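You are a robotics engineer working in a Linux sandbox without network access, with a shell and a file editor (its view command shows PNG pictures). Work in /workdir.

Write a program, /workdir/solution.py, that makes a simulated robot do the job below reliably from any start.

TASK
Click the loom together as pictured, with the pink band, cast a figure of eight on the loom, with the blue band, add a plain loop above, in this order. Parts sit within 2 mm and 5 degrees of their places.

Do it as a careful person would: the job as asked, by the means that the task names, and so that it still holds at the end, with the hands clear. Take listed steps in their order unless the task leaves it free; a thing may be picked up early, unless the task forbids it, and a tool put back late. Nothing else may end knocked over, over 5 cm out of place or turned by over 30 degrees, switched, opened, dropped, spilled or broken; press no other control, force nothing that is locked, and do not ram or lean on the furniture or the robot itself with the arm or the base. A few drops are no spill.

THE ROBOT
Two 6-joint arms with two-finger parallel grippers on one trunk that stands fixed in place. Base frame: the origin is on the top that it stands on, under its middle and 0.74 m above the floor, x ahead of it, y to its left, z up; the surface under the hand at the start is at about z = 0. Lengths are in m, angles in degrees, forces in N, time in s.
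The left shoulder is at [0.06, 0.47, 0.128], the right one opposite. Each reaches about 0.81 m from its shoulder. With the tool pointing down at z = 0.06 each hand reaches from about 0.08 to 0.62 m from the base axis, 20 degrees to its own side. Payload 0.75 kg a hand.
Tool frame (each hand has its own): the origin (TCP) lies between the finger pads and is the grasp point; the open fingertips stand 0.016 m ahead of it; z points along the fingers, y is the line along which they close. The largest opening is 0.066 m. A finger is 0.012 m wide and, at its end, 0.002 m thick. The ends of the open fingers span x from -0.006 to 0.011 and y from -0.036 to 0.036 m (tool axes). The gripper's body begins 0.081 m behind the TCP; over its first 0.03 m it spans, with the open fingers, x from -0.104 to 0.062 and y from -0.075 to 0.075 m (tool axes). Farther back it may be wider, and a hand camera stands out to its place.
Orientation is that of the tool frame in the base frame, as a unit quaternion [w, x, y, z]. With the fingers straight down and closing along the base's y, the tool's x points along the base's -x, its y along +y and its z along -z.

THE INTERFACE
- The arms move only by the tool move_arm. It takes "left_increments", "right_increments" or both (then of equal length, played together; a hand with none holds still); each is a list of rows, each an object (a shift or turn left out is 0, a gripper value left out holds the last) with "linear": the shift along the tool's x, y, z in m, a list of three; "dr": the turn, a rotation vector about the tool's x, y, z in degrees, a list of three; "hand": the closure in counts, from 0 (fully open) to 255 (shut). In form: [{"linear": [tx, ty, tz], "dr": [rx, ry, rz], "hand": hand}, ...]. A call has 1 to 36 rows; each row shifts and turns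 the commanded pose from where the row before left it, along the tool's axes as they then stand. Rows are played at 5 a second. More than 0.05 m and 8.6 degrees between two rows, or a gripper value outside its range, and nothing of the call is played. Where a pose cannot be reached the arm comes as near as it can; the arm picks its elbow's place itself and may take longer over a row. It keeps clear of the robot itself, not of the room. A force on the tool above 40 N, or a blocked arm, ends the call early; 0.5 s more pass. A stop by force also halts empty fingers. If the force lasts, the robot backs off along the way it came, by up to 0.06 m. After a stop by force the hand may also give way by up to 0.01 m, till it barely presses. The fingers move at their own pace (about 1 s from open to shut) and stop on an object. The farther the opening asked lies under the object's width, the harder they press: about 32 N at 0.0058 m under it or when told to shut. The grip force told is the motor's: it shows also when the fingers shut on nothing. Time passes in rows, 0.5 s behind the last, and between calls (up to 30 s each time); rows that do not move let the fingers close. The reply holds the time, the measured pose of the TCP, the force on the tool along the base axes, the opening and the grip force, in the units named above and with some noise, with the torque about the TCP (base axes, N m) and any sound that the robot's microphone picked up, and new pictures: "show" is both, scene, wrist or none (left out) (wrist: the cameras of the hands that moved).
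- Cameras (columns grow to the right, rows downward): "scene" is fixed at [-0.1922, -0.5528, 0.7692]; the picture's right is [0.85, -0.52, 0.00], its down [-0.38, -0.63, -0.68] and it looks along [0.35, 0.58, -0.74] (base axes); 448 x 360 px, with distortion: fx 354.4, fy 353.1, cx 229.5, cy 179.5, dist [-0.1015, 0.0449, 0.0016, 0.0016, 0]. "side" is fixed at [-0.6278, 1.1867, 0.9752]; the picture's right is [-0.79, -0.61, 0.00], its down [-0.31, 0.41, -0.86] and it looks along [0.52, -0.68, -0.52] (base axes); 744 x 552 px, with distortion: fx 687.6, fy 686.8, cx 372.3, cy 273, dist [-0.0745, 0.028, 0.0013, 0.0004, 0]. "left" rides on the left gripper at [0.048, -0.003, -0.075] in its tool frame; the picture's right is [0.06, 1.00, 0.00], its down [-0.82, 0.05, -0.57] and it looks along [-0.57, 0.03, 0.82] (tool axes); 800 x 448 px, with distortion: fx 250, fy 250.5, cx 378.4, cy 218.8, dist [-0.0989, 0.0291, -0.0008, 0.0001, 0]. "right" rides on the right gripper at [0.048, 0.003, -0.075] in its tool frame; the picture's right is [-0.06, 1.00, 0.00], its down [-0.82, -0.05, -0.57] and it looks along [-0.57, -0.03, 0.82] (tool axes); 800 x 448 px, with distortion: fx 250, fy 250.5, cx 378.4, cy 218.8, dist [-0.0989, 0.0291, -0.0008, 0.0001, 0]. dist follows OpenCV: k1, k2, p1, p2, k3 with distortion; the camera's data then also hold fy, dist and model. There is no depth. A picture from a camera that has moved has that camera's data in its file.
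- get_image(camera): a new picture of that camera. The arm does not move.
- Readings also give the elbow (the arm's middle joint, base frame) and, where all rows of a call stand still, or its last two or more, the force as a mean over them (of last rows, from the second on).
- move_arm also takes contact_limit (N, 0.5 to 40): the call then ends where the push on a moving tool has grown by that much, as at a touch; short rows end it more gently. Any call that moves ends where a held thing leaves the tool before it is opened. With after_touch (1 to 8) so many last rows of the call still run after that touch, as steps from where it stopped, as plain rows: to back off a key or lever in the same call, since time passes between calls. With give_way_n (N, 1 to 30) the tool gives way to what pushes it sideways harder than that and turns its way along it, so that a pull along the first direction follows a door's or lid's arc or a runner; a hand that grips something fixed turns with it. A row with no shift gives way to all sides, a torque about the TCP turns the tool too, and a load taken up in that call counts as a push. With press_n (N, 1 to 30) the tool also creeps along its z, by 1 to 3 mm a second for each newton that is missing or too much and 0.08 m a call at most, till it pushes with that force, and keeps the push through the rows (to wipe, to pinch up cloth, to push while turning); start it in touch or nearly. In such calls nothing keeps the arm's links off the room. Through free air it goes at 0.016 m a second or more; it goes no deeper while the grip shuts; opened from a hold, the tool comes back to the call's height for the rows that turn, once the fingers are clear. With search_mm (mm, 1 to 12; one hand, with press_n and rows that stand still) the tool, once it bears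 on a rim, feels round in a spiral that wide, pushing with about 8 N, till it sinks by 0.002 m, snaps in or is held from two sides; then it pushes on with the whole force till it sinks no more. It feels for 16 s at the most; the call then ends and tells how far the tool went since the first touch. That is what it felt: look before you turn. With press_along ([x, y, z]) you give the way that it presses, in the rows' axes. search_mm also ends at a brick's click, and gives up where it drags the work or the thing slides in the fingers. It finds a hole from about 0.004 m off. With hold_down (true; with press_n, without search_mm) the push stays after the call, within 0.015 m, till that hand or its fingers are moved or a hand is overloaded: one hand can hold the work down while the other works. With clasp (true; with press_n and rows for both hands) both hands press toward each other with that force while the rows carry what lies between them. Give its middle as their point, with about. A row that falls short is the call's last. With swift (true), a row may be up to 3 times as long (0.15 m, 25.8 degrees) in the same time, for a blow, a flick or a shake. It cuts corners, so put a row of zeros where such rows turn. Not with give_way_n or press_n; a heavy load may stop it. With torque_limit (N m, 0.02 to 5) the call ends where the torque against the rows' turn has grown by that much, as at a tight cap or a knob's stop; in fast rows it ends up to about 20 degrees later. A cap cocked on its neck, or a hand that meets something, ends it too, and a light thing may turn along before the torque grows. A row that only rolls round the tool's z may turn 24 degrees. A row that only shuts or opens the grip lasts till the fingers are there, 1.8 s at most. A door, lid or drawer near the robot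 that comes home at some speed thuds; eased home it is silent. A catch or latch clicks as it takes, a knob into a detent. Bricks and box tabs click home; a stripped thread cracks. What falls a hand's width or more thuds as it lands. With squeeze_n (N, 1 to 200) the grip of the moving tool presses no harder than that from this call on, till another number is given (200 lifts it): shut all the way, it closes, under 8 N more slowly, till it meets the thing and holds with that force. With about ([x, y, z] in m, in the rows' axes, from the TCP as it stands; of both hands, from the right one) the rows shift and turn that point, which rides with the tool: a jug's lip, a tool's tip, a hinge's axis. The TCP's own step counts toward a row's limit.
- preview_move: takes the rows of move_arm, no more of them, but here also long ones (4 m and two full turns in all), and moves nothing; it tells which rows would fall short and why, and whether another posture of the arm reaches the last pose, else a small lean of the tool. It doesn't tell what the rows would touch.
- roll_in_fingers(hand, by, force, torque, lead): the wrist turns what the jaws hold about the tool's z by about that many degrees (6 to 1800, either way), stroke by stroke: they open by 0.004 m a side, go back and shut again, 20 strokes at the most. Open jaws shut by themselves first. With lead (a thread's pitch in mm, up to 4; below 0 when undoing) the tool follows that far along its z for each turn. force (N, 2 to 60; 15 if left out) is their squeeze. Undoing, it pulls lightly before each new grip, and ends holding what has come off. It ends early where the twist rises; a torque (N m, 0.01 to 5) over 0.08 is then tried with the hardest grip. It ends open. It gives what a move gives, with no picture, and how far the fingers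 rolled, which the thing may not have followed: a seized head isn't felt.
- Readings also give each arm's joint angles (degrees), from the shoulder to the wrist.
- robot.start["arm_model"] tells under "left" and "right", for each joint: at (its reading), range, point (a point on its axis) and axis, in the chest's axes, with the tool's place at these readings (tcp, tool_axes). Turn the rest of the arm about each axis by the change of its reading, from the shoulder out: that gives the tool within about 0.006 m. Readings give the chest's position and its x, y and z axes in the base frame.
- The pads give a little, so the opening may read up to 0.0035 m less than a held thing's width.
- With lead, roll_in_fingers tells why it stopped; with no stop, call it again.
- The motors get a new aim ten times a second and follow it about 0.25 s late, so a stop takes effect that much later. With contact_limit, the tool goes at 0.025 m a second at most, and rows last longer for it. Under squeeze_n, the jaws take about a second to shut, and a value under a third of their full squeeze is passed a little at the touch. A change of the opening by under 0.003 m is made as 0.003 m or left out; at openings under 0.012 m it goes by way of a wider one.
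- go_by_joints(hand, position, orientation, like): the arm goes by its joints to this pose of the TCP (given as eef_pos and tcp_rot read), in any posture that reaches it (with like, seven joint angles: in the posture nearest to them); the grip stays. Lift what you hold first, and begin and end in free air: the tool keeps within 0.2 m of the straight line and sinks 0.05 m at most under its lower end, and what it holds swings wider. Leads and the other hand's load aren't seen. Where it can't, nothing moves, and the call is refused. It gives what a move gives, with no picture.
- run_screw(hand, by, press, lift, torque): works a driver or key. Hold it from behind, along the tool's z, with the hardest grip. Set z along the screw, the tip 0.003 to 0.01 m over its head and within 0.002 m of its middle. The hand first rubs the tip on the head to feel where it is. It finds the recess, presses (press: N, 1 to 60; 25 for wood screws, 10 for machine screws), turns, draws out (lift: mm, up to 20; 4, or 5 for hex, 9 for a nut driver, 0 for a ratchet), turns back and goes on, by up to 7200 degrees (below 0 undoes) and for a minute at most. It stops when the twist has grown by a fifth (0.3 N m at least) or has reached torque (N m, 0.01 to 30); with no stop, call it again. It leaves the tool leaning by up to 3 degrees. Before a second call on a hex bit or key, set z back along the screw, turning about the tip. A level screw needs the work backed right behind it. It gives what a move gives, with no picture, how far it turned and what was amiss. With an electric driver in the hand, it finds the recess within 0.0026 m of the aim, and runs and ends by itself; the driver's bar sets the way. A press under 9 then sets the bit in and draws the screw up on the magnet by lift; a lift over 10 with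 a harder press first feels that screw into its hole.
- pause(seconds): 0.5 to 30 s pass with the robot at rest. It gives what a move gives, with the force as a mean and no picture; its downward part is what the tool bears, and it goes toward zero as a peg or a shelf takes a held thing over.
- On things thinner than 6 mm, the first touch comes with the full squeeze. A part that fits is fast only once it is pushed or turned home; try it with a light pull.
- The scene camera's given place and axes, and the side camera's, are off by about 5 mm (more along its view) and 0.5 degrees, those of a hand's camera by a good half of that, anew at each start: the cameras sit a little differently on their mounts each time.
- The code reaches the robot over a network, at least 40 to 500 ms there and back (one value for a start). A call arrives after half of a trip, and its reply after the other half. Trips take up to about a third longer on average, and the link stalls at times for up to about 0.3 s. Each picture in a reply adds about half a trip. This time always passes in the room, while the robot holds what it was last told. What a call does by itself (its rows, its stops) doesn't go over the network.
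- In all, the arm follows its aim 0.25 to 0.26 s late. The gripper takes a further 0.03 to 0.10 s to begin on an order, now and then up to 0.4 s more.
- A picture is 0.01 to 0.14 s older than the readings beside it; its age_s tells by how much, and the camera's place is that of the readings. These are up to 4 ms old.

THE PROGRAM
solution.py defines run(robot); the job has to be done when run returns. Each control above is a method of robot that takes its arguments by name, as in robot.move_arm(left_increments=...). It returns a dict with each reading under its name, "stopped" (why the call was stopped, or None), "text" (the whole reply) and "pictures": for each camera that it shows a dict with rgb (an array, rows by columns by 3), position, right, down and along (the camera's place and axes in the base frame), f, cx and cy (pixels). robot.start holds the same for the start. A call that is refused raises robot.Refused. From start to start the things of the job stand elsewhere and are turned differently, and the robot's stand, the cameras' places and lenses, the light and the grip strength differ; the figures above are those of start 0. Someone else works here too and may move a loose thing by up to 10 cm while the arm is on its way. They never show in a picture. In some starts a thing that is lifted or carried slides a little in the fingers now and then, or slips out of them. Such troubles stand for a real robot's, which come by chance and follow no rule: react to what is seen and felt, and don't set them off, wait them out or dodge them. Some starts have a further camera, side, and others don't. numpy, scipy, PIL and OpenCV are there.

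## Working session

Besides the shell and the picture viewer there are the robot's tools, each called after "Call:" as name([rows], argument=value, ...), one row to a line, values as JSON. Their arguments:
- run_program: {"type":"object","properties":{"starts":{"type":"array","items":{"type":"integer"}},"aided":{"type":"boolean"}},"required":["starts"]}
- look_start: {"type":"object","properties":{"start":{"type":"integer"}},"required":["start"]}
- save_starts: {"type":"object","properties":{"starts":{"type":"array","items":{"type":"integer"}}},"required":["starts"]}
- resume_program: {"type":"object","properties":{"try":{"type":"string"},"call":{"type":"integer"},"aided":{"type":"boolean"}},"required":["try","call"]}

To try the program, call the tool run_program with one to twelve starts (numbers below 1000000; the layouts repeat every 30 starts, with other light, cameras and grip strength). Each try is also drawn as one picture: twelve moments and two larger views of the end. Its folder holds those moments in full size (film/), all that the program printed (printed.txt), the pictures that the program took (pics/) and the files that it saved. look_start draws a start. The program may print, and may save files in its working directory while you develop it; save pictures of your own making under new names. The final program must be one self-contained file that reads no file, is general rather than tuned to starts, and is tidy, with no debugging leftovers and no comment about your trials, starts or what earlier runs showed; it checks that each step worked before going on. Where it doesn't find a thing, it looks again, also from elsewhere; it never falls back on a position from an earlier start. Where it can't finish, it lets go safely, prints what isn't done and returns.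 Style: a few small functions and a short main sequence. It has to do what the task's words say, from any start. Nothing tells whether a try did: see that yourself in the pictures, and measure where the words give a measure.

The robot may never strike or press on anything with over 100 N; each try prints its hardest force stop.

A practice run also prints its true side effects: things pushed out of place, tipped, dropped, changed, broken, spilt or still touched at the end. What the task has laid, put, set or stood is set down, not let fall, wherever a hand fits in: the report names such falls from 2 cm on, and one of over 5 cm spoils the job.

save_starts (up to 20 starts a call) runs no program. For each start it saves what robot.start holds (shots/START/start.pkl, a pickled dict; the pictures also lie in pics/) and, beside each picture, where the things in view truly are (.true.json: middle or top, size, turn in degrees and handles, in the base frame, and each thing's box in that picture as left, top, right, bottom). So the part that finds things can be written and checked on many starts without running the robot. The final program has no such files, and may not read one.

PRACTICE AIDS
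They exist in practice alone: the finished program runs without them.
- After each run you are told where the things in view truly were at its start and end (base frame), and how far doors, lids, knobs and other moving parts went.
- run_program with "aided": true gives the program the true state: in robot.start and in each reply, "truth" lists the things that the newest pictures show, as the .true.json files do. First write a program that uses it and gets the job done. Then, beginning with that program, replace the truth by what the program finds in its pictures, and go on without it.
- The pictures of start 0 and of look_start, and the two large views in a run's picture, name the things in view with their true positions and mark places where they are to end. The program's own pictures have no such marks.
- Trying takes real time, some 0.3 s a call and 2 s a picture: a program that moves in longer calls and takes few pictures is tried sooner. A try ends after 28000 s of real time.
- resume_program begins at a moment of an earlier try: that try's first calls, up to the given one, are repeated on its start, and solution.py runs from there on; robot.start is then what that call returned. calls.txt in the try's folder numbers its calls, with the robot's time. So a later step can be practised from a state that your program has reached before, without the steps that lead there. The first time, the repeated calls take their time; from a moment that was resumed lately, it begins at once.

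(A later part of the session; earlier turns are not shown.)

```bash
cd /workdir && ls -la . src dev tools runs && wc -l src/* dev/* tools/*
```

```text
.:
total 72
drwxr-xr-x 10 agent agent  4096 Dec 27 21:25 .
drwxr-xr-x 22 root  root   4096 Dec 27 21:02 ..
drwxr-xr-x  2 agent agent  4096 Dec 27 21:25 dev
drwxr-xr-x  2 agent agent  4096 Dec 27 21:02 pics
drwxr-xr-x  8 agent agent  4096 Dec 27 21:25 runs
drwxr-xr-x 32 agent agent  4096 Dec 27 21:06 shots
-rw-r--r--  1 agent agent 27962 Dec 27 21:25 solution.py
drwxr-xr-x  2 agent agent  4096 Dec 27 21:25 src
drwxr-xr-x  3 agent agent  4096 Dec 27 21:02 start0
drwxr-xr-x  2 agent agent  4096 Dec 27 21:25 tools
drwxr-xr-x  2 agent agent  4096 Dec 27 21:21 v

dev:
total 16
drwxr-xr-x  2 agent agent 4096 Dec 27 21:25 .
drwxr-xr-x 10 agent agent 4096 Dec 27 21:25 ..
-rw-r--r--  1 agent agent 2483 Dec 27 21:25 hooks.py
-rw-r--r--  1 agent agent  201 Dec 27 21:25 m1.py

runs:
total 32
drwxr-xr-x  8 agent agent 4096 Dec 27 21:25 .
drwxr-xr-x 10 agent agent 4096 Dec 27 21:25 ..
drwxr-xr-x  3 agent agent 4096 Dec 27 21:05 002_start1
drwxr-xr-x  4 agent agent 4096 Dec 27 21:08 004_start0
drwxr-xr-x  4 agent agent 4096 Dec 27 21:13 005_start0
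drwxr-xr-x  4 agent agent 4096 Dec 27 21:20 006_start0
drwxr-xr-x  4 agent agent 4096 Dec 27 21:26 007_start0
drwxr-xr-x  4 agent agent 4096 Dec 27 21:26 007_start17

src:
total 36
drwxr-xr-x  2 agent agent 4096 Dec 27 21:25 .
drwxr-xr-x 10 agent agent 4096 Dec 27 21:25 ..
-rw-r--r--  1 agent agent 1792 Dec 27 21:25 10_geometry.py
-rw-r--r--  1 agent agent 7445 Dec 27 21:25 20_view.py
-rw-r--r--  1 agent agent 7959 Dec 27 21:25 30_arm.py
-rw-r--r--  1 agent agent 8057 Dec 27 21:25 40_scene.py

tools:
total 60
drwxr-xr-x  2 agent agent 4096 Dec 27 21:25 .
drwxr-xr-x 10 agent agent 4096 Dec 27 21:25 ..
-rw-r--r--  1 agent agent 1683 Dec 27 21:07 base0.py
-rw-r--r--  1 agent agent  824 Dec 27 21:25 build.py
-rw-r--r--  1 agent agent  768 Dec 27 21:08 grid.py
-rw-r--r--  1 agent agent 1546 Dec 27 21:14 kin.py
-rw-r--r--  1 agent agent  446 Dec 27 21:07 mont.py
-rw-r--r--  1 agent agent  828 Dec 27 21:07 survey.py
-rw-r--r--  1 agent agent  961 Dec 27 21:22 t1.py
-rw-r--r--  1 agent agent 1506 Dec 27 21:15 t2.py
-rw-r--r--  1 agent agent 2298 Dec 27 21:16 t3.py
-rw-r--r--  1 agent agent 1216 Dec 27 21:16 t4.py
-rw-r--r--  1 agent agent 4038 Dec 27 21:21 t5.py
-rw-r--r--  1 agent agent  219 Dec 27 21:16 truth.py
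-rw-r--r--  1 agent agent 3494 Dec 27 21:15 vis0.py
   70 src/10_geometry.py
  146 src/20_view.py
  161 src/30_arm.py
  163 src/40_scene.py
   44 dev/hooks.py
    8 dev/m1.py
   28 tools/base0.py
   17 tools/build.py
   15 tools/grid.py
   33 tools/kin.py
    8 tools/mont.py
   10 tools/survey.py
   19 tools/t1.py
   25 tools/t2.py
   44 tools/t3.py
   22 tools/t4.py
   65 tools/t5.py
    6 tools/truth.py
   62 tools/vis0.py
  946 total
```

```bash
cd /workdir && cat src/10_geometry.py src/20_view.py
```

```text
"""Click a band loom together and cast two bands on it.

The arms first calibrate themselves on the loom board.  After that every part is
found with a hand camera, measured again in the fingers, and checked once it is set.
Poses are 4x4 matrices in the base frame; lengths are metres and angles degrees.
"""
import cv2
import numpy as np
from numpy.linalg import inv, norm
from scipy import ndimage
from scipy.optimize import least_squares
from scipy.spatial.transform import Rotation

MM = 0.001
UNITS = np.array([MM] * 3 + [np.pi / 180] * 3)


class Trouble(Exception):
    """A step did not work."""


# ---------------------------------------------------------------- geometry

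def shift(x=0.0, y=0.0, z=0.0):
    pose = np.eye(4)
    pose[:3, 3] = x, y, z
    return pose


def turn(axis, degrees):
    i, j = {'x': (1, 2), 'y': (2, 0), 'z': (0, 1)}[axis]
    pose = np.eye(4)
    pose[i, i] = pose[j, j] = np.cos(np.radians(degrees))
    pose[j, i] = np.sin(np.radians(degrees))
    pose[i, j] = -pose[j, i]
    return pose


def nudge(step):
    """The pose of a step of three shifts (mm) and a rotation vector (degrees)."""
    step = np.asarray(step, float) * UNITS
    pose = shift(*step[:3])
    pose[:3, :3] = cv2.Rodrigues(step[3:])[0]
    return pose


def step_between(a, b):
    """The step, in the axes of a, that leads from a to b."""
    pose = inv(a) @ b
    return np.r_[pose[:3, 3], Rotation.from_matrix(pose[:3, :3]).as_rotvec()] / UNITS


def carry(pose, points):
    return np.asarray(points, float) @ pose[:3, :3].T + pose[:3, 3]


def flat(x, y, yaw, z=0.0):
    return shift(x, y, z) @ turn('z', yaw)


def yaw_of(pose):
    return np.degrees(np.arctan2(pose[1, 0], pose[0, 0]))


def wrap(degrees):
    return (degrees + 180) % 360 - 180


DOWN = turn('y', 180)


# ---------------------------------------------------------------- pictures

# Silhouette edges of one finger near its tip: two ends and the outward side (tool axes, mm).
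FINGER_EDGES = np.array([[[9.0, 1.5, 16.0], [14.34, 12.34, -10.0], [1, 1, 0]],
                         [[-1.44, -0.03, 16.0], [-16.0, 4.02, -24.0], [0, -1, 0]]]) * MM


class View:
    """A hand camera's picture and where it was taken from."""

    def __init__(self, arm, picture):
        self.arm, self.joints, self.width = arm, arm.joints.copy(), arm.width
        self.rgb = picture['rgb'].astype(np.float32)
        self.matrix = np.array([[picture['f'], 0, picture['cx']],
                                [0, picture.get('fy', picture['f']), picture['cy']], [0, 0, 1]])
        self.dist = np.array(picture.get('dist', np.zeros(5)), float)
        self.pose = arm.pose @ arm.mount

    def project(self, points, pose=None):
        local = carry(inv(self.pose if pose is None else pose), points)
        depth = np.maximum(local[..., 2], 1e-3)
        x, y = np.clip(local[..., 0] / depth, -3, 3), np.clip(local[..., 1] / depth, -3, 3)
        k1, k2, p1, p2, k3 = self.dist
        r = x * x + y * y
        gain = 1 + r * (k1 + r * (k2 + r * k3))
        bent = np.stack([x * gain + 2 * p1 * x * y + p2 * (r + 2 * x * x),
                         y * gain + p1 * (r + 2 * y * y) + 2 * p2 * x * y], -1)
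        return bent * self.matrix[[0, 1], [0, 1]] + self.matrix[:2, 2]

    def on_plane(self, pixels, height):
        """Where the rays through these pixels meet a level plane."""
        rays = cv2.undistortPointsIter(np.array(pixels, float).reshape(-1, 1, 2), self.matrix, self.dist,
                                       None, None, (cv2.TERM_CRITERIA_COUNT, 30, 0)).reshape(-1, 2)
        rays = np.c_[rays, np.ones(len(rays))] @ self.pose[:3, :3].T
        return self.pose[:3, 3] + rays * (height - self.pose[2, 3]) / np.minimum(rays[:, 2:], -1e-3)

    def tints(self, rgb=None):
        """How much bluer and how much more magenta than the table each pixel is."""
        red, green, blue = np.moveaxis(np.log((self.rgb if rgb is None else rgb) + 4), -1, 0)
        return blue - red - self.arm.table_tint[0], (red + blue) / 2 - green - self.arm.table_tint[1]

    def unhidden(self):
        """The pixels that the hand's own fingers do not cover."""
        rows, columns = self.rgb.shape[:2]
        hidden = np.zeros((rows, columns), np.uint8)
        (tip, outer, _), (heel, inner, _) = FINGER_EDGES
        for side in (-1, 1):
            points = (np.array([inner, heel, tip * [0.8, 0, 1.05], outer]) + [0, self.width / 2, 0]) * [1, side, 1]
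            a, b, c, d = self.project(points, self.arm.mount)
            border = columns * (side > 0)
            outline = [a + (a - b) * 3, a, b, c, d, [border, d[1] - 15], [border, 2 * rows]]
            cv2.fillPoly(hidden, [np.int32(outline)], 1)
        return 1 - cv2.dilate(hidden, np.ones((7, 7), np.uint8))


def sample(image, pixels):
    pixels = np.float32(pixels)
    return cv2.remap(image, pixels[..., 0], pixels[..., 1], cv2.INTER_LINEAR)


def find_edges(view, pose, points, tangents, outward, reach, judge):
    """Search across projected model edges for the step that judge(colours) describes.

    judge gives a level that is high inside, and which samples may be inside and outside.
    """
    pixels = view.project(points, pose)
    along = view.project(points + 1e-4 * tangents, pose) - pixels
    normals = along[:, ::-1] * [1, -1] / (norm(along, axis=1, keepdims=True) + 1e-12)
    normals *= np.sign(((view.project(points + 1e-4 * outward, pose) - pixels) * normals).sum(1))[:, None]
    steps = np.arange(-reach - 3, reach + 3.1, 0.5)
    level, inside, outside = judge(sample(view.rgb, pixels[:, None] + steps[:, None] * normals[:, None]))
    drop = (level[:, 4:-8] - level[:, 8:-4]) * (inside[:, :-12] & outside[:, 12:])
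    best, rows = drop.argmax(1), np.arange(len(points))
    ramp = level[rows[:, None], best[:, None] + np.arange(13)]
    share = np.clip((ramp - ramp[:, -1:]) / (ramp[:, :1] - ramp[:, -1:] + 1e-9), 0, 1)
    found = pixels + normals * (steps[best] + 0.5 * (share.sum(1) - 0.5))[:, None]
    good = (drop[rows, best] > 0.08) & (found > 6).all(1) & (found < np.array(view.rgb.shape[1::-1]) - 6).all(1)
    return points[good], found[good], normals[good]


def fit_camera(view, start, doubt, reaches, outline, judge):
    """The camera pose that lays outline(pose) on the picture's edges, its information and the edges' count."""
    pose, information, count = start, np.zeros((6, 6)), 0
    prior = np.diag(1 / np.asarray(doubt, float) ** 2)
    for reach in reaches:
        points, found, normals = find_edges(view, pose, *outline(pose), reach, judge)
        if len(points) < 10:
            return start, np.zeros((6, 6)), 0
        for _ in range(3):
            miss = [((view.project(points, pose @ nudge(step)) - found) * normals).sum(1)
                    for step in np.r_[np.zeros((1, 6)), np.eye(6) * 0.01]]
            slope = (np.array(miss[1:]) - miss[0]) / 0.01
            weight = 1 / ((reach / 4) ** 2 + miss[0] ** 2)
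            information = slope * weight @ slope.T
            pull = slope * weight @ miss[0] + prior @ step_between(start, pose)
            pose = pose @ nudge(-np.linalg.solve(information + prior, pull))
        count = int((abs(miss[0]) < 1).sum())
    return pose, information, count


def fit_fingers(view, start):
    """The camera's pose in the tool frame, from the outline of the fingers."""
    points, tangents, outward = [], [], []
    for a, b, out in FINGER_EDGES:
        for mirror in ([1, 1, 1], [1, -1, 1]):
            for t in np.linspace(0.08, 1, 20):
                points.append((a + t * (b - a) + [0, view.width / 2, 0]) * mirror)
                tangents.append((b - a) / norm(b - a) * mirror)
                outward.append(out / MM * mirror)

    def judge(colours):
        light = colours.mean(-1)
        return -light / 200, light < 85, light > 95

    model = np.array(points), np.array(tangents), np.array(outward)
    return fit_camera(view, start, [3, 3, 5, 0.5, 0.5, 0.5], (30, 15, 8, 4, 2, 2), lambda _: model, judge)


BOARD_HALF = np.array([0.042, 0.1408])
BOARD_TOP = 0.0118


def fit_board(view, start, doubt, reaches):
    """The camera's pose in the board's frame, from the board's outline."""
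    def outline(pose):
        points, tangents, outward = [], [], []
        for axis, (across, along) in enumerate((np.eye(3)[:2], np.eye(3)[1::-1])):
            spots = np.arange(4 * MM - BOARD_HALF[1 - axis], BOARD_HALF[1 - axis] - 3 * MM, 2 * MM)
            spots = spots[abs(spots) > 15 * MM * axis]
            for side in (-1, 1):
                foot_seen = side * pose[axis, 3] > BOARD_HALF[axis]
                edge = side * across * (BOARD_HALF[axis] - 0.7 * MM * foot_seen) + [0, 0, BOARD_TOP * (not foot_seen)]
                points += list(edge + spots[:, None] * along)
                tangents += [along] * len(spots)
                outward += [side * across] * len(spots)
        return np.array(points), np.array(tangents), np.array(outward)

    def judge(colours):
        blue, magenta = view.tints(colours)
        light = colours.mean(-1)
        plain = abs(magenta) < 0.2
        return blue, (blue > 0.28) & plain & (light > 30), (blue < 0.14) & plain & (light > 50)

    return fit_camera(view, start, doubt, reaches, outline, judge)
```

```bash
cd /workdir && cat src/30_arm.py src/40_scene.py
```

```text
# ---------------------------------------------------------------- arms

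SHOULDER = np.array([0.06, 0.47, 0.128])
UPPER_ARM = np.array([0.05955, 0.0, 0.3])
FOREARM, HAND = 0.3, 0.2
JOINT_LOW = np.array([-170, -100, 16, -170, 8, -171])
JOINT_HIGH = np.array([170, 66, 174, 170, 121, 171])
FULL_OPEN = 0.066
TIP = np.array([2.5, 0.0, 16.5]) * MM

# Outermost points of the hand behind the fingers (tool axes, mm).
HAND_HULL = np.array([[x, y, z] for x in (-25, 25) for y in (-75, 0, 75) for z in (-81, -111)]
                     + [[x, y, z] for x, z in ((-104, -100), (-80, -88), (-100, -135)) for y in (-23, 23)]
                     + [[x, y, z] for x, z in ((62, -75), (48, -66)) for y in (-10, 10)]
                     + [[x, y, z] for x in (-35, 35) for y in (-35, 35) for z in (-150, -225)]) * MM


class Arm:
    """One arm: its calibrated kinematics, and motion that makes up for its joints' friction."""

    def __init__(self, robot, side):
        self.robot, self.side, self.sign = robot, side, 1 if side == 'left' else -1
        self.shoulder = SHOULDER * [1, self.sign, 1]
        self.offsets = np.zeros(6)
        self.tweak = np.eye(4)
        self.table_tint = np.zeros(2)
        self.slack = np.array([0.18, 1.05, 0.55, 0.3, 0.25, 0.3])
        self.read(robot.start)
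        self.aim = self.joints.copy()
        picture = robot.start['pictures'][side]
        camera = shift(*picture['position'])
        camera[:3, :3] = Rotation.from_matrix(np.c_[picture['right'], picture['down'], picture['along']]).as_matrix()
        self.mount = inv(self.forward(self.joints)) @ camera

    def forward(self, q):
        s = self.sign
        return (shift(*self.shoulder) @ turn('z', -s * q[0]) @ turn('y', q[1]) @ shift(*UPPER_ARM)
                @ turn('y', q[2] - 90) @ shift(FOREARM) @ turn('x', -s * q[3]) @ turn('y', q[4])
                @ shift(HAND) @ turn('x', -s * q[5]) @ turn('y', 90))

    def backward(self, pose):
        """Joint angles for a tool pose, elbow up; they are NaN out of reach."""
        x, y, z = pose[:3, 3] - HAND * pose[:3, 2] - self.shoulder
        out, upper = np.hypot(x, y), norm(UPPER_ARM)
        cosine = (upper ** 2 + out ** 2 + z ** 2 - FOREARM ** 2) / (2 * upper * np.hypot(out, z))
        if abs(cosine) > 1:
            return np.full(6, np.nan)
        rise = np.arctan2(z, out) + np.arccos(cosine)
        swing, lean, dip = np.degrees([np.arctan2(y, x), np.arctan2(UPPER_ARM[2], UPPER_ARM[0]) - rise,
                                       np.arctan2(upper * np.sin(rise) - z, out - upper * np.cos(rise))])
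        wrist = (turn('z', swing) @ turn('y', dip)).T @ pose @ turn('y', -90)
        roll, bend, spin = np.degrees([np.arctan2(wrist[1, 0], -wrist[2, 0]), np.arccos(np.clip(wrist[0, 0], -1, 1)),
                                       np.arctan2(wrist[0, 1], wrist[0, 2])])
        return np.array([-self.sign * swing, lean, 90 + dip - lean, -self.sign * roll, bend, -self.sign * spin])

    def read(self, reply):
        self.reply = reply
        pose = shift(*reply[self.side + '_eef_pos'])
        pose[:3, :3] = Rotation.from_quat(np.roll(reply[self.side + '_tcp_rot'], -1)).as_matrix()
        self.joints = self.backward(pose)
        self.width = reply[self.side + '_width']

    @property
    def pose(self):
        """Where the tool truly is."""
        return self.tweak @ self.forward(self.joints + self.offsets)

    def solve(self, pose):
        """The joint readings at which the tool truly has this pose."""
        joints = self.backward(inv(self.tweak) @ pose) - self.offsets
        joints[5] = wrap(joints[5])
        return joints

    def reaches(self, pose, margin=0.0):
        joints = self.solve(pose)
        return bool(((joints > JOINT_LOW + margin) & (joints < JOINT_HIGH - margin)).all())

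    def line_to(self, goal, stride=0.03, swing=7.0):
        """Joint angles along a straight way to the goal that starts and ends gently."""
        start, last = self.pose, self.solve(goal)
        axis = np.cross(start[:3, 2], goal[:3, 2])
        lean = axis / (norm(axis) + 1e-12) * np.degrees(np.arctan2(norm(axis), start[:3, 2] @ goal[:3, 2]))
        lean = np.r_[0, 0, 0, lean @ start[:3, :3]]
        spin = yaw_of(inv(start @ nudge(lean)) @ goal)

        def way(shares):
            joints = np.array([self.solve(shift(*t * (goal - start)[:3, 3]) @ start @ nudge(t * lean)
                                          @ turn('z', t * spin)) for t in shares])
            joints[:, 5] = np.unwrap(np.r_[self.joints[5], joints[:, 5]], period=360)[1:]
            return joints

        if np.isnan(way(np.linspace(0, 1, 9))).any():
            raise Trouble('a place is out of reach')
        spin += self.sign * (way(np.linspace(0, 1, 9))[-1, 5] - last[5])
        count = int(np.ceil(max(norm((goal - start)[:3, 3]) / stride, np.hypot(norm(lean), spin) / swing)))
        speeds = np.minimum(1, np.minimum(np.arange(count + 2) + 1, count + 2 - np.arange(count + 2)) / 2)
        joints = way(np.cumsum(speeds) / speeds.sum() if count > 1 else [1.0])
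        if not ((joints > JOINT_LOW - 3) & (joints < JOINT_HIGH + 3)).all():
            raise Trouble('a way is out of reach')
        return joints

    def play(self, rows, **options):
        """Send rows to the arm, in as many calls as they need."""
        for first in range(0, len(rows), 36):
            extra = options if first + 36 >= len(rows) else {}
            self.read(self.robot.move_arm(**{self.side + '_increments': rows[first:first + 36]}, **extra))
            if self.reply['stopped']:
                break
        return self.reply

    def rows_to(self, aim):
        """Rows that take the motors' aim to these joint angles."""
        start, goal = self.forward(self.aim), self.forward(aim)
        step = step_between(start, goal)
        count = int(np.ceil(max(norm(step[:3]) / 48, norm(step[3:]) / 8.4, 1)))
        self.aim = aim
        return [{'linear': ((nudge(step * k / count)[:3, :3].T @ step[:3]) * MM / count).tolist(),
                 'dr': (step[3:] / count).tolist()} for k in range(count)]

    def follow(self, way, opening=None, rest=0, **options):
        """Go through joint angles, each joint's aim leading by the slack that its friction leaves."""
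        rows, reached, sense = [], self.joints.copy(), np.zeros(6)
        for joints in way:
            moving = abs(joints - reached) > 0.03
            sense = np.where(moving, np.sign(joints - reached), sense)
            rows += self.rows_to(np.where(moving, joints + sense * self.slack, self.aim))
            reached = np.where(moving, joints, reached)
        if opening is not None:
            rows[0]['hand'] = counts_for(opening)
        before = self.joints
        self.play(rows + [{}] * rest, **options)
        TRACE.append((self.side, before, self.aim, self.joints, sense, self.reply['stopped'], len(rows)))  #DBG
        lead = np.clip(self.aim - self.joints, -self.slack, self.slack)
        self.aim = self.joints + np.where((sense != 0) & (abs(self.joints - before) > 0.15), sense * self.slack, lead)

    def move(self, goal, stride=0.03, **options):
        self.follow(self.line_to(goal, stride), **options)

    def settle(self, goal, within=0.4):
        """Move to the goal and correct until the tool is within so many mm of it."""
        self.move(goal)
        for _ in range(5):
            miss = step_between(self.pose, goal)
            if norm(miss[:3]) < within and norm(miss[3:]) < within:
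                break
            self.follow([self.solve(goal)])

    def look(self):
        """A picture from this hand's camera."""
        reply = self.robot.get_image(camera=self.side)
        if self.side + '_eef_pos' in reply:
            self.read(reply)
        view = View(self, reply['pictures'][self.side])
        note_view(view)  #DBG
        return view


def counts_for(opening):
    return int(np.clip(round(255 * (1 - opening / FULL_OPEN)), 0, 255))


# ---------------------------------------------------------------- the table

MAP_STEP = 0.004
MAP_X, MAP_Y = np.arange(-0.12, 0.6, MAP_STEP), np.arange(-0.7, 0.7, MAP_STEP)
MAP = np.stack(np.meshgrid(MAP_X, MAP_Y, [0.0], indexing='ij'), -1)[:, :, 0]
SURVEY = [(0.32, 0.37), (0.32, 0.14), (0.2, 0.17), (0.06, 0.2)]


def mapped(views, test, height=0.0):
    """The cells of the table map that some view shows, and for which test(blue, magenta, light) holds there."""
    cells = np.zeros(MAP.shape[:2], bool)
    for view in views:
        blurred = cv2.blur(view.rgb, (3, 3))
        passed = test(*view.tints(blurred), blurred.mean(-1)) * view.unhidden()
        cells |= sample(np.float32(passed), view.project(MAP + [0, 0, height])) > 0.5
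    return cells


def is_table(blue, magenta, light):
    return (abs(blue) < 0.075) & (abs(magenta) < 0.05) & (light > 60)


class Scene:
    """What is known of the table: the board's pose, bare places and how high things stand."""

    def __init__(self, robot):
        self.robot = robot
        self.arms = [Arm(robot, 'left'), Arm(robot, 'right')]
        self.board = None
        self.heights = np.zeros(MAP.shape[:2])
        self.bare = np.zeros(MAP.shape[:2], bool)

    def park(self, arm):
        arm.tweak = np.eye(4)
        if arm.pose[2, 3] < 0.15:
            arm.move(shift(z=0.15 - arm.pose[2, 3]) @ arm.pose)
        arm.move(flat(0.27, 0.47 * arm.sign, 0, 0.24) @ DOWN)

    def survey(self, arm):
        """Pictures of this arm's half of the table."""
        views = []
        for x, y in SURVEY:
            arm.move(flat(x, y * arm.sign, 0, 0.21) @ DOWN, opening=FULL_OPEN)
            views.append(arm.look())
        return views

    def map_heights(self, views):
        """Whatever large hides the table is taken to rise like a leaning card."""
        self.bare = mapped(views, is_table)
        hidden = ~self.bare & (abs(carry(inv(self.board), MAP)[..., :2]) > BOARD_HALF + 0.03).any(-1)
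        hidden = ndimage.binary_opening(hidden, np.ones((15, 15)), border_value=1)
        self.heights = np.minimum(0.012 + 2 * MAP_STEP * ndimage.distance_transform_edt(hidden), 0.27)
        self.heights[(abs(carry(inv(self.board), MAP)[..., :2]) < BOARD_HALF).all(-1)] = 0.04
        for centre, radius, height in [((0, 0), 0.06, 0.1), ((-0.02, 0), 0.045, 1.0)] + [
                (arm.shoulder[:2], 0.09, 0.17) for arm in self.arms]:
            self.heights[norm(MAP[..., :2] - centre, axis=-1) < radius] = height

    def clearance(self, pose):
        """By how much the hand's body clears everything on the table."""
        points = carry(pose, HAND_HULL)
        cells = [(points[:, 0] - MAP_X[0]) / MAP_STEP, (points[:, 1] - MAP_Y[0]) / MAP_STEP]
        return (points[:, 2] - ndimage.map_coordinates(self.heights, cells, order=1, mode='nearest')).min()

    def find_board(self, views):
        """A first guess of the board's pose: the blue-grey patch of its size."""
        blue = mapped(views, lambda blue, magenta, light: (blue > 0.3) & (abs(magenta) < 0.15) & (light > 55), BOARD_TOP)
        labels, count = ndimage.label(ndimage.binary_opening(ndimage.binary_closing(blue, iterations=2), iterations=3))
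        guesses = []
        for label in range(1, count + 1):
            centre, size, angle = cv2.minAreaRect(np.float32(MAP[labels == label][:, :2] / MM))
            miss = norm(np.sort(size) * MM - 2 * BOARD_HALF)
            guesses.append((miss, *np.array(centre) * MM, wrap(2 * (angle + 90 * (size[0] > size[1]))) / 2))
        if not guesses or min(guesses)[0] > 0.12:
            return None
        return flat(*min(guesses)[1:])

    def board_views(self, arm, count=8):
        """Pictures of the board from postures that differ as much as they can."""
        poses = [self.board @ flat(0, aside * arm.sign, yaw, height) @ turn('y', tilt) @ DOWN @ shift(-back)
                 for aside in (0.03, 0.1, 0.17, 0.24) for yaw in range(0, 360, 45)
                 for tilt, height, back in ((0, 0.07, 0.02), (0, 0.13, 0.03), (30, 0.09, 0.03), (-20, 0.09, 0.0))]
        poses = [pose for pose in poses if arm.reaches(pose, 6) and self.clearance(pose) > 0.04]
        rim = carry(self.board, [[x * BOARD_HALF[0], y * BOARD_HALF[1], 0] for x in (-1, 1) for y in (-1, -0.5, 0, 0.5, 1)])
        view = arm.look()
        free = np.float32(view.unhidden())
        poses = [pose for pose in poses if sample(free, view.project(rim, pose @ arm.mount)[None]).sum() > 6.5]
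        joints = np.array([arm.solve(pose) for pose in poses]).reshape(-1, 6)
        if len(poses) < 4:
            raise Trouble('the board cannot be seen from enough sides')
        chosen = [int(abs(joints[:, 5]).argmin())]
        while len(chosen) < min(count, len(poses)):
            apart = norm((joints[:, None] - joints[chosen]) * [2, 1, 1, 1, 1, 0.4], axis=-1)
            chosen.append(int(apart.min(1).argmax()))
        views = []
        for index in sorted(chosen, key=lambda i: joints[i, 5]):
            arm.move(poses[index])
            views.append(arm.look())
        return views

    def calibrate(self, views):
        """Fit joint offsets, camera mounts and the board's pose to pictures of the board and of the fingers."""
        mounts, board = [arm.mount for arm in self.arms], self.board
        doubt = np.r_[np.tile([2.5] * 6 + [2, 2, 3.5, 0.25, 0.25, 0.25], 2), 30, 30, 10]

        def adopt(x):
            for arm, mount, part in zip(self.arms, mounts, (x[:12], x[12:24])):
                arm.offsets, arm.mount = part[:6], mount @ nudge(part[6:])
            self.board = board @ nudge([x[24], x[25], 0, 0, 0, x[26]])

        def camera(view):
            return inv(self.board) @ view.arm.forward(view.joints + view.arm.offsets) @ view.arm.mount

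        def weigh(information, noise):
            return np.linalg.cholesky(inv(inv(information + 1e-6 * np.eye(6)) + np.diag(np.square(noise)))).T

        def misses(x):
            adopt(x)
            return np.concatenate([x / doubt] + [weight @ step_between(seen, view.arm.mount if own else camera(view))
                                                 for view, own, seen, weight in sights])

        fingers = []
        for view in views:
            seen, information, count = fit_fingers(view, view.arm.mount)
            if count > 50:
                fingers.append((view, True, seen, weigh(information, [0.6] * 3 + [0.1] * 3)))
        x = np.zeros(27)
        for spread, reaches in ((15, (60, 35, 20, 10, 5, 3)), (5, (20, 10, 5, 3)), (2, (8, 4, 3))):
            sights = list(fingers)
            for view in views:
                seen, information, count = fit_board(view, camera(view), [spread] * 3 + [spread / 3] * 3, reaches)
                if count > 60:
                    sights.append((view, False, seen, weigh(information, [0.4] * 3 + [0.12] * 3)))
            fit = least_squares(misses, x, loss='soft_l1', max_nfev=12, diff_step=None, x_scale=doubt)
            x = fit.x
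            adopt(x)
            print('calib', len(fingers), len(sights) - len(fingers), len(views), np.round(fit.cost, 1), np.round(x, 2))  #DBG
        for view in views:
            view.pose = self.board @ camera(view)
        note_calibration(self, sights, views)  #DBG

    def prepare(self):
        """Look the table over and calibrate both arms; gives the pictures."""
        views = []
        for arm in self.arms:
            self.park(arm)
        for arm in self.arms:
            own = self.survey(arm)
            arm.table_tint = np.median(np.concatenate(
                [np.reshape([tint[:150:4, 200:600:4] for tint in view.tints()], (2, -1)) for view in own], 1), 1)
            views += own
            self.park(arm)
        self.board = self.find_board(views)
        if self.board is None:
            raise Trouble('the loom board was not found')
        self.map_heights(views)
        for arm in self.arms:
            views += self.board_views(arm)
            self.park(arm)
        self.calibrate(views)
        self.map_heights(views)
        return views
```

```bash
cd /workdir && cat dev/hooks.py dev/m1.py tools/build.py tools/grid.py tools/truth.py; cat v/survey.txt | head -80
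```

```text
# ================= dev hooks
import pickle, time, copy, traceback, base64
np.set_printoptions(precision=2, suppress=True, linewidth=200)
TRACE = []; VIEWS = []; CALLS = []; EXTRA = {}
class Spy:
    def __init__(s, r): s.r = r; s.start = r.start; s.Refused = r.Refused; s.n = 0; s.pics = {}; s.t = 0
    def __getattr__(s, k):
        f = getattr(s.r, k)
        def g(**kw):
            o = f(**kw); s.n += 1; s.t = o.get('t', s.t)
            for c in o.get('pictures', {}): s.pics[c] = s.pics.get(c, 0) + 1
            CALLS.append((k, kw, {a: b for a, b in o.items() if a not in ('pictures',)}))
            if o.get('stopped') or 'sound' in o.get('text', '') or 'heard' in o.get('text', ''):
                print('   [call %d t=%s]' % (s.n, s.t), o.get('stopped'), [l for l in o['text'].split('\n') if 'sound' in l or 'heard' in l])
            return o
        return g
def note_view(v):
    v.name = '%s%d' % (v.arm.side[0], SPY.pics[v.arm.side]); v.call = SPY.n
    VIEWS.append(v)
    if len(VIEWS) > 60: VIEWS[-60].rgb = VIEWS[-60].rgb if getattr(VIEWS[-60], 'keep', 0) or len(VIEWS) < 100 else None
def note_calibration(scene, sights, views):
    EXTRA['sights'] = [(v.name, own, seen, w) for v, own, seen, w in sights]
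def arm_state(a): return {k: v for k, v in a.__dict__.items() if k not in ('robot', 'reply')}
def scene_state(sc): return dict(arms=[arm_state(a) for a in sc.arms], rest={k: v for k, v in sc.__dict__.items() if k not in ('robot', 'arms')})
def checkpoint(sc, name):
    print('checkpoint', name, 'call', SPY.n + BASE_CALL, 't', SPY.t)
    pickle.dump(scene_state(sc), open('ck_%d.pkl' % (SPY.n + BASE_CALL), 'wb'))
def restore(robot):
    import zlib
    st = pickle.loads(zlib.decompress(base64.b64decode(STATE)))
    sc = Scene.__new__(Scene); sc.robot = robot; sc.__dict__.update(st['rest']); sc.arms = []
    for d in st['arms']:
        a = Arm.__new__(Arm); a.__dict__.update(d); a.robot = robot; a.reply = robot.start; sc.arms.append(a)
    return sc
_run = run
def run(robot):
    global SPY
    SPY = Spy(robot); t0 = time.process_time()
    try: _run(SPY)
    except BaseException: traceback.print_exc(file=__import__('sys').stdout); print('CRASH')
    vs = [dict({k: x for k, x in v.__dict__.items() if k not in ('rgb', 'arm') and not k.startswith('_')}, arm=arm_state(v.arm)) for v in VIEWS]
    pickle.dump(dict(trace=TRACE, views=vs, calls=CALLS, extra=EXTRA), open('log.pkl', 'wb'))
    print('cpu %.0f' % (time.process_time() - t0))
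def run(robot):
    sc = Scene(robot)
    EXTRA['scene'] = None
    try:
        views = sc.prepare()
    finally:
        checkpoint(sc, 'prepared')
    print(sc.board[:3, 3] * 1e3, yaw_of(sc.board))
import sys,glob,re,base64,zlib
# build.py final | build.py dev [mainfile] [checkpoint.pkl]
mode=sys.argv[1]
parts=sorted(glob.glob('/workdir/src/*.py'))
main=sys.argv[2] if len(sys.argv)>2 and sys.argv[2]!='-' else None
s=''.join(open(p).read() for p in parts)
if mode=='final':
    s=''.join(l for l in s.splitlines(True) if '#DBG' not in l)
    s=re.sub(r'\n{4,}','\n\n\n',s).rstrip()+'\n'
else:
    if main: s+='\n'+open(main).read()
    s+=open('/workdir/dev/hooks.py').read()
    if len(sys.argv)>3:
        s+="\nSTATE=%r\nBASE_CALL=%d\n"%(base64.b64encode(zlib.compress(open(sys.argv[3],'rb').read())).decode(),int(re.findall(r'ck_(\d+)',sys.argv[3])[0]))
    else: s+="\nSTATE=None\nBASE_CALL=0\n"
compile(s,'solution.py','exec')
open('/workdir/solution.py' if mode!='lib' else '/workdir/tools/lib.py','w').write(s)
import sys,cv2,numpy as np
# grid.py out ncols scale rot x0,y0,x1,y1 files...
out,n,sc,rot,box=sys.argv[1],int(sys.argv[2]),float(sys.argv[3]),int(sys.argv[4]),sys.argv[5]
ims=[]
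for f in sys.argv[6:]:
    im=cv2.imread(f)
    if box!='-':
        x0,y0,x1,y1=map(int,box.split(',')); im=im[y0:y1,x0:x1]
    if rot: im=im[::-1,::-1]
    im=cv2.resize(im,None,fx=sc,fy=sc,interpolation=cv2.INTER_CUBIC if sc>1 else cv2.INTER_AREA)
    cv2.putText(im,f.split('/')[-1][:-4],(3,14),0,0.5,(0,0,255),1); ims.append(im)
H=max(i.shape[0] for i in ims);W=max(i.shape[1] for i in ims)
ims=[cv2.copyMakeBorder(i,0,H-i.shape[0],0,W-i.shape[1],0) for i in ims]
while len(ims)%n: ims.append(ims[0]*0)
cv2.imwrite(out,np.vstack([np.hstack(ims[i:i+n]) for i in range(0,len(ims),n)]))
import json,glob
def things(s):
    T={}
    for f in glob.glob(f'/workdir/shots/{s%30}/pics/*.true.json'):
        for t in json.load(open(f))['things']: T[(t['name'],tuple(t['centre']))]=t
    return list(T.values())
== 0 ['scene', 'right', 'left', 'side'] [0.2894, 0.2051, 0.2907] [0.3446, -0.0796, 0.2117] [-0.1922 -0.5528  0.7692] 354.4 (360, 448, 3) (448, 800, 3) 250.0 [0.06, 0.47, -0.048] [-0.0, -0.0001, 0.1281]
    cast-on chart [0.449, -0.25, 0.089] [0.3, 0.133, 0.179] -90.0 0 {}
    cross piece [0.063, -0.325, 0.005] [0.014, 0.043, 0.009] 63.0 0 {}
    cross piece [0.254, -0.192, 0.005] [0.014, 0.043, 0.009] 102.0 0 {}
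    cross piece [0.259, -0.112, 0.005] [0.014, 0.043, 0.009] -147.0 0 {}
    cross piece [0.353, -0.039, 0.005] [0.014, 0.043, 0.009] -43.0 0 {}
    leaflet [0.505, 0.191, 0.133] [0.42, 0.193, 0.265] -93.0 0 {}
    loom board [0.185, -0.03, 0.009] [0.324, 0.084, 0.017] -90.0 0 {}
    peg bar [0.09, 0.2, 0.004] [0.109, 0.009, 0.023] 172.0 92 {}
    peg bar [0.196, 0.273, 0.004] [0.109, 0.009, 0.023] -77.0 92 {}
    peg bar [0.254, 0.211, 0.004] [0.109, 0.009, 0.023] 84.0 92 {}
    peg bar [0.325, 0.124, 0.004] [0.109, 0.009, 0.023] -117.0 92 {}
== 1 ['scene', 'right', 'left', 'side'] [0.3963, 0.4694, 0.274] [0.4144, -0.4336, 0.2789] [-0.3179  0.5088  0.8781] 440.6 (360, 448, 3) (448, 800, 3) 250.0 [0.06, 0.47, -0.048] [-0.0001, 0.0001, 0.1279]
    cast-on chart [0.499, -0.35, 0.089] [0.3, 0.133, 0.179] -90.0 0 {}
    cross piece [0.023, -0.247, 0.005] [0.014, 0.043, 0.009] 26.0 0 {}
    cross piece [0.207, -0.308, 0.005] [0.014, 0.043, 0.009] 66.0 0 {}
    cross piece [0.272, -0.407, 0.005] [0.014, 0.043, 0.009] -111.0 0 {}
    cross piece [0.301, -0.509, 0.005] [0.014, 0.043, 0.009] -59.0 0 {}
    loom board [0.235, -0.13, 0.009] [0.324, 0.084, 0.017] -90.0 0 {}
    notebook [0.535, -0.69, 0.007] [0.155, 0.21, 0.013] -82.0 0 {}
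    peg bar [0.108, -0.13, 0.004] [0.109, 0.009, 0.023] -57.0 92 {}
    peg bar [0.132, 0.087, 0.004] [0.109, 0.009, 0.023] -156.0 92 {}
    peg bar [0.317, 0.18, 0.004] [0.109, 0.009, 0.023] 170.0 92 {}
    peg bar [0.331, 0.072, 0.004] [0.109, 0.009, 0.023] 157.0 92 {}
== 2 ['scene', 'right', 'left', 'side'] [0.3124, 0.1677, 0.2514] [0.334, -0.1174, 0.2127] [-0.2434 -0.4153  0.8945] 326.4 (360, 448, 3) (448, 800, 3) 250.0 [0.06, 0.47, -0.048] [0.0001, -0.0001, 0.1281]
    cast-on chart [0.499, -0.2, 0.089] [0.3, 0.133, 0.179] -90.0 0 {}
    cross piece [0.079, -0.181, 0.005] [0.014, 0.043, 0.009] 95.0 0 {}
    cross piece [0.1, -0.345, 0.005] [0.014, 0.043, 0.009] 169.0 0 {}
    cross piece [0.136, 0.032, 0.005] [0.014, 0.043, 0.009] -2.0 0 {}
    cross piece [0.282, -0.235, 0.005] [0.014, 0.043, 0.009] -80.0 0 {}
    leaflet [0.555, 0.193, 0.133] [0.42, 0.193, 0.265] -92.0 0 {}
    loom board [0.235, 0.02, 0.009] [0.324, 0.084, 0.017] -90.0 0 {}
    peg bar [0.157, 0.352, 0.004] [0.109, 0.009, 0.023] -2.0 92 {}
    peg bar [0.218, 0.236, 0.004] [0.109, 0.009, 0.023] -6.0 92 {}
    peg bar [0.287, 0.38, 0.004] [0.109, 0.009, 0.023] -67.0 92 {}
    peg bar [0.377, 0.269, 0.004] [0.109, 0.009, 0.023] -149.0 92 {}
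== 3 ['scene', 'right', 'left', 'side'] [0.2897, 0.0174, 0.2114] [0.3822, -0.3455, 0.2732] [-0.5141  0.6524  0.9379] 440.6 (360, 448, 3) (448, 800, 3) 250.0 [0.06, 0.47, -0.048] [0.0, 0.0, 0.128]
    cast-on chart [0.549, -0.35, 0.089] [0.3, 0.133, 0.179] -90.0 0 {}
    cross piece [0.063, -0.197, 0.005] [0.014, 0.043, 0.009] -14.0 0 {}
    cross piece [0.365, -0.222, 0.005] [0.014, 0.043, 0.009] -135.0 0 {}
    cross piece [0.403, -0.315, 0.005] [0.014, 0.043, 0.009] 155.0 0 {}
    cross piece [0.441, -0.213, 0.005] [0.014, 0.043, 0.009] -27.0 0 {}
    leaflet [0.61, 0.037, 0.133] [0.42, 0.193, 0.265] -89.0 0 {}
    loom board [0.285, -0.13, 0.009] [0.324, 0.084, 0.017] -90.0 0 {}
    peg bar [0.124, -0.074, 0.004] [0.109, 0.009, 0.023] 177.0 92 {}
    peg bar [0.17, 0.121, 0.004] [0.109, 0.009, 0.023] -58.0 92 {}
    peg bar [0.35, 0.182, 0.004] [0.109, 0.009, 0.023] 92.0 92 {}
    peg bar [0.353, 0.03, 0.004] [0.109, 0.009, 0.023] 128.0 92 {}
== 4 ['scene', 'right', 'left', 'side'] [0.2754, 0.2235, 0.3153] [0.3479, -0.0663, 0.2117] [-0.2776 -0.5338  0.7083] 395.8 (360, 448, 3) (448, 800, 3) 250.0 [0.06, 0.47, -0.048] [-0.0, -0.0, 0.128]
    cast-on chart [0.499, -0.2, 0.089] [0.3, 0.133, 0.179] -90.0 0 {}
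    cross piece [0.109, -0.275, 0.005] [0.014, 0.043, 0.009] -168.0 0 {}
    cross piece [0.325, -0.079, 0.005] [0.014, 0.043, 0.009] -87.0 0 {}
    cross piece [0.358, -0.15, 0.005] [0.014, 0.043, 0.009] 139.0 0 {}
    cross piece [0.387, 0.051, 0.005] [0.014, 0.043, 0.009] -165.0 0 {}
    leaflet [0.542, 0.216, 0.133] [0.42, 0.193, 0.265] -89.0 0 {}
    loom board [0.235, 0.02, 0.009] [0.324, 0.084, 0.017] -90.0 0 {}
    peg bar [0.111, 0.2, 0.004] [0.109, 0.009, 0.023] -3.0 92 {}
    peg bar [0.235, 0.34, 0.004] [0.109, 0.009, 0.023] -115.0 92 {}
    peg bar [0.236, 0.221, 0.004] [0.109, 0.009, 0.023] -24.0 92 {}
    peg bar [0.381, 0.211, 0.004] [0.109, 0.009, 0.023] 111.0 92 {}
== 5 ['scene', 'right', 'left', 'side'] [0.2955, 0.196, 0.2705] [0.348, -0.0654, 0.2121] [0.5606 0.6654 0.7713] 349.6 (360, 448, 3) (448, 800, 3) 250.0 [0.06, 0.47, -0.048] [0.0002, -0.0, 0.1279]
    cast-on chart [0.549, -0.2, 0.089] [0.3, 0.133, 0.179] -90.0 0 {}
    cross piece [0.336, -0.202, 0.005] [0.014, 0.043, 0.009] -152.0 0 {}
    cross piece [0.384, -0.126, 0.005] [0.014, 0.043, 0.009] 164.0 0 {}
    cross piece [0.388, 0.143, 0.005] [0.014, 0.043, 0.009] -76.0 0 {}
    cross piece [0.431, -0.176, 0.005] [0.014, 0.043, 0.009] -40.0 0 {}
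    leaflet [0.598, 0.263, 0.133] [0.42, 0.193, 0.265] -93.0 0 {}
    loom board [0.285, 0.02, 0.009] [0.324, 0.084, 0.017] -90.0 0 {}
    peg bar [0.087, 0.13, 0.004] [0.109, 0.009, 0.023] -131.0 92 {}
    peg bar [0.232, 0.246, 0.004] [0.109, 0.009, 0.023] 150.0 92 {}
    peg bar [0.256, 0.353, 0.004] [0.109, 0.009, 0.023] 11.0 92 {}
    peg bar [0.386, 0.21, 0.004] [0.109, 0.009, 0.023] -13.0 92 {}
== 6 ['scene', 'right', 'left', 'side'] [0.3559, 0.22, 0.2136] [0.3512, -0.0451, 0.2113] [-0.2562 -0.4345  0.9192] 355.8 (360, 448, 3) (448, 800, 3) 250.0 [0.06, 0.47, -0.048] [-0.0001, -0.0, 0.1279]
    blue band [0.345, -0.006, 0.015] None None None {'corners': [[0.345, 0.002, 0.014], [0.345, -0.015, 0.016], [0.345, -0.015, 0.016], [0.345, 0.002, 0.014]], 'top_z': 0.023}
    cast-on chart [0.499, -0.2, 0.089] [0.3, 0.133, 0.179] -90.0 0 {}
    cross piece [0.041, -0.154, 0.005] [0.014, 0.043, 0.009] 99.0 0 {}
    cross piece [0.068, -0.335, 0.005] [0.014, 0.043, 0.009] -116.0 0 {}
    cross piece [0.138, -0.232, 0.005] [0.014, 0.043, 0.009] 178.0 0 {}
    cross piece [0.391, 0.083, 0.005] [0.014, 0.043, 0.009] 86.0 0 {}
    leaflet [0.532, 0.219, 0.133] [0.42, 0.193, 0.265] -88.0 0 {}
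```

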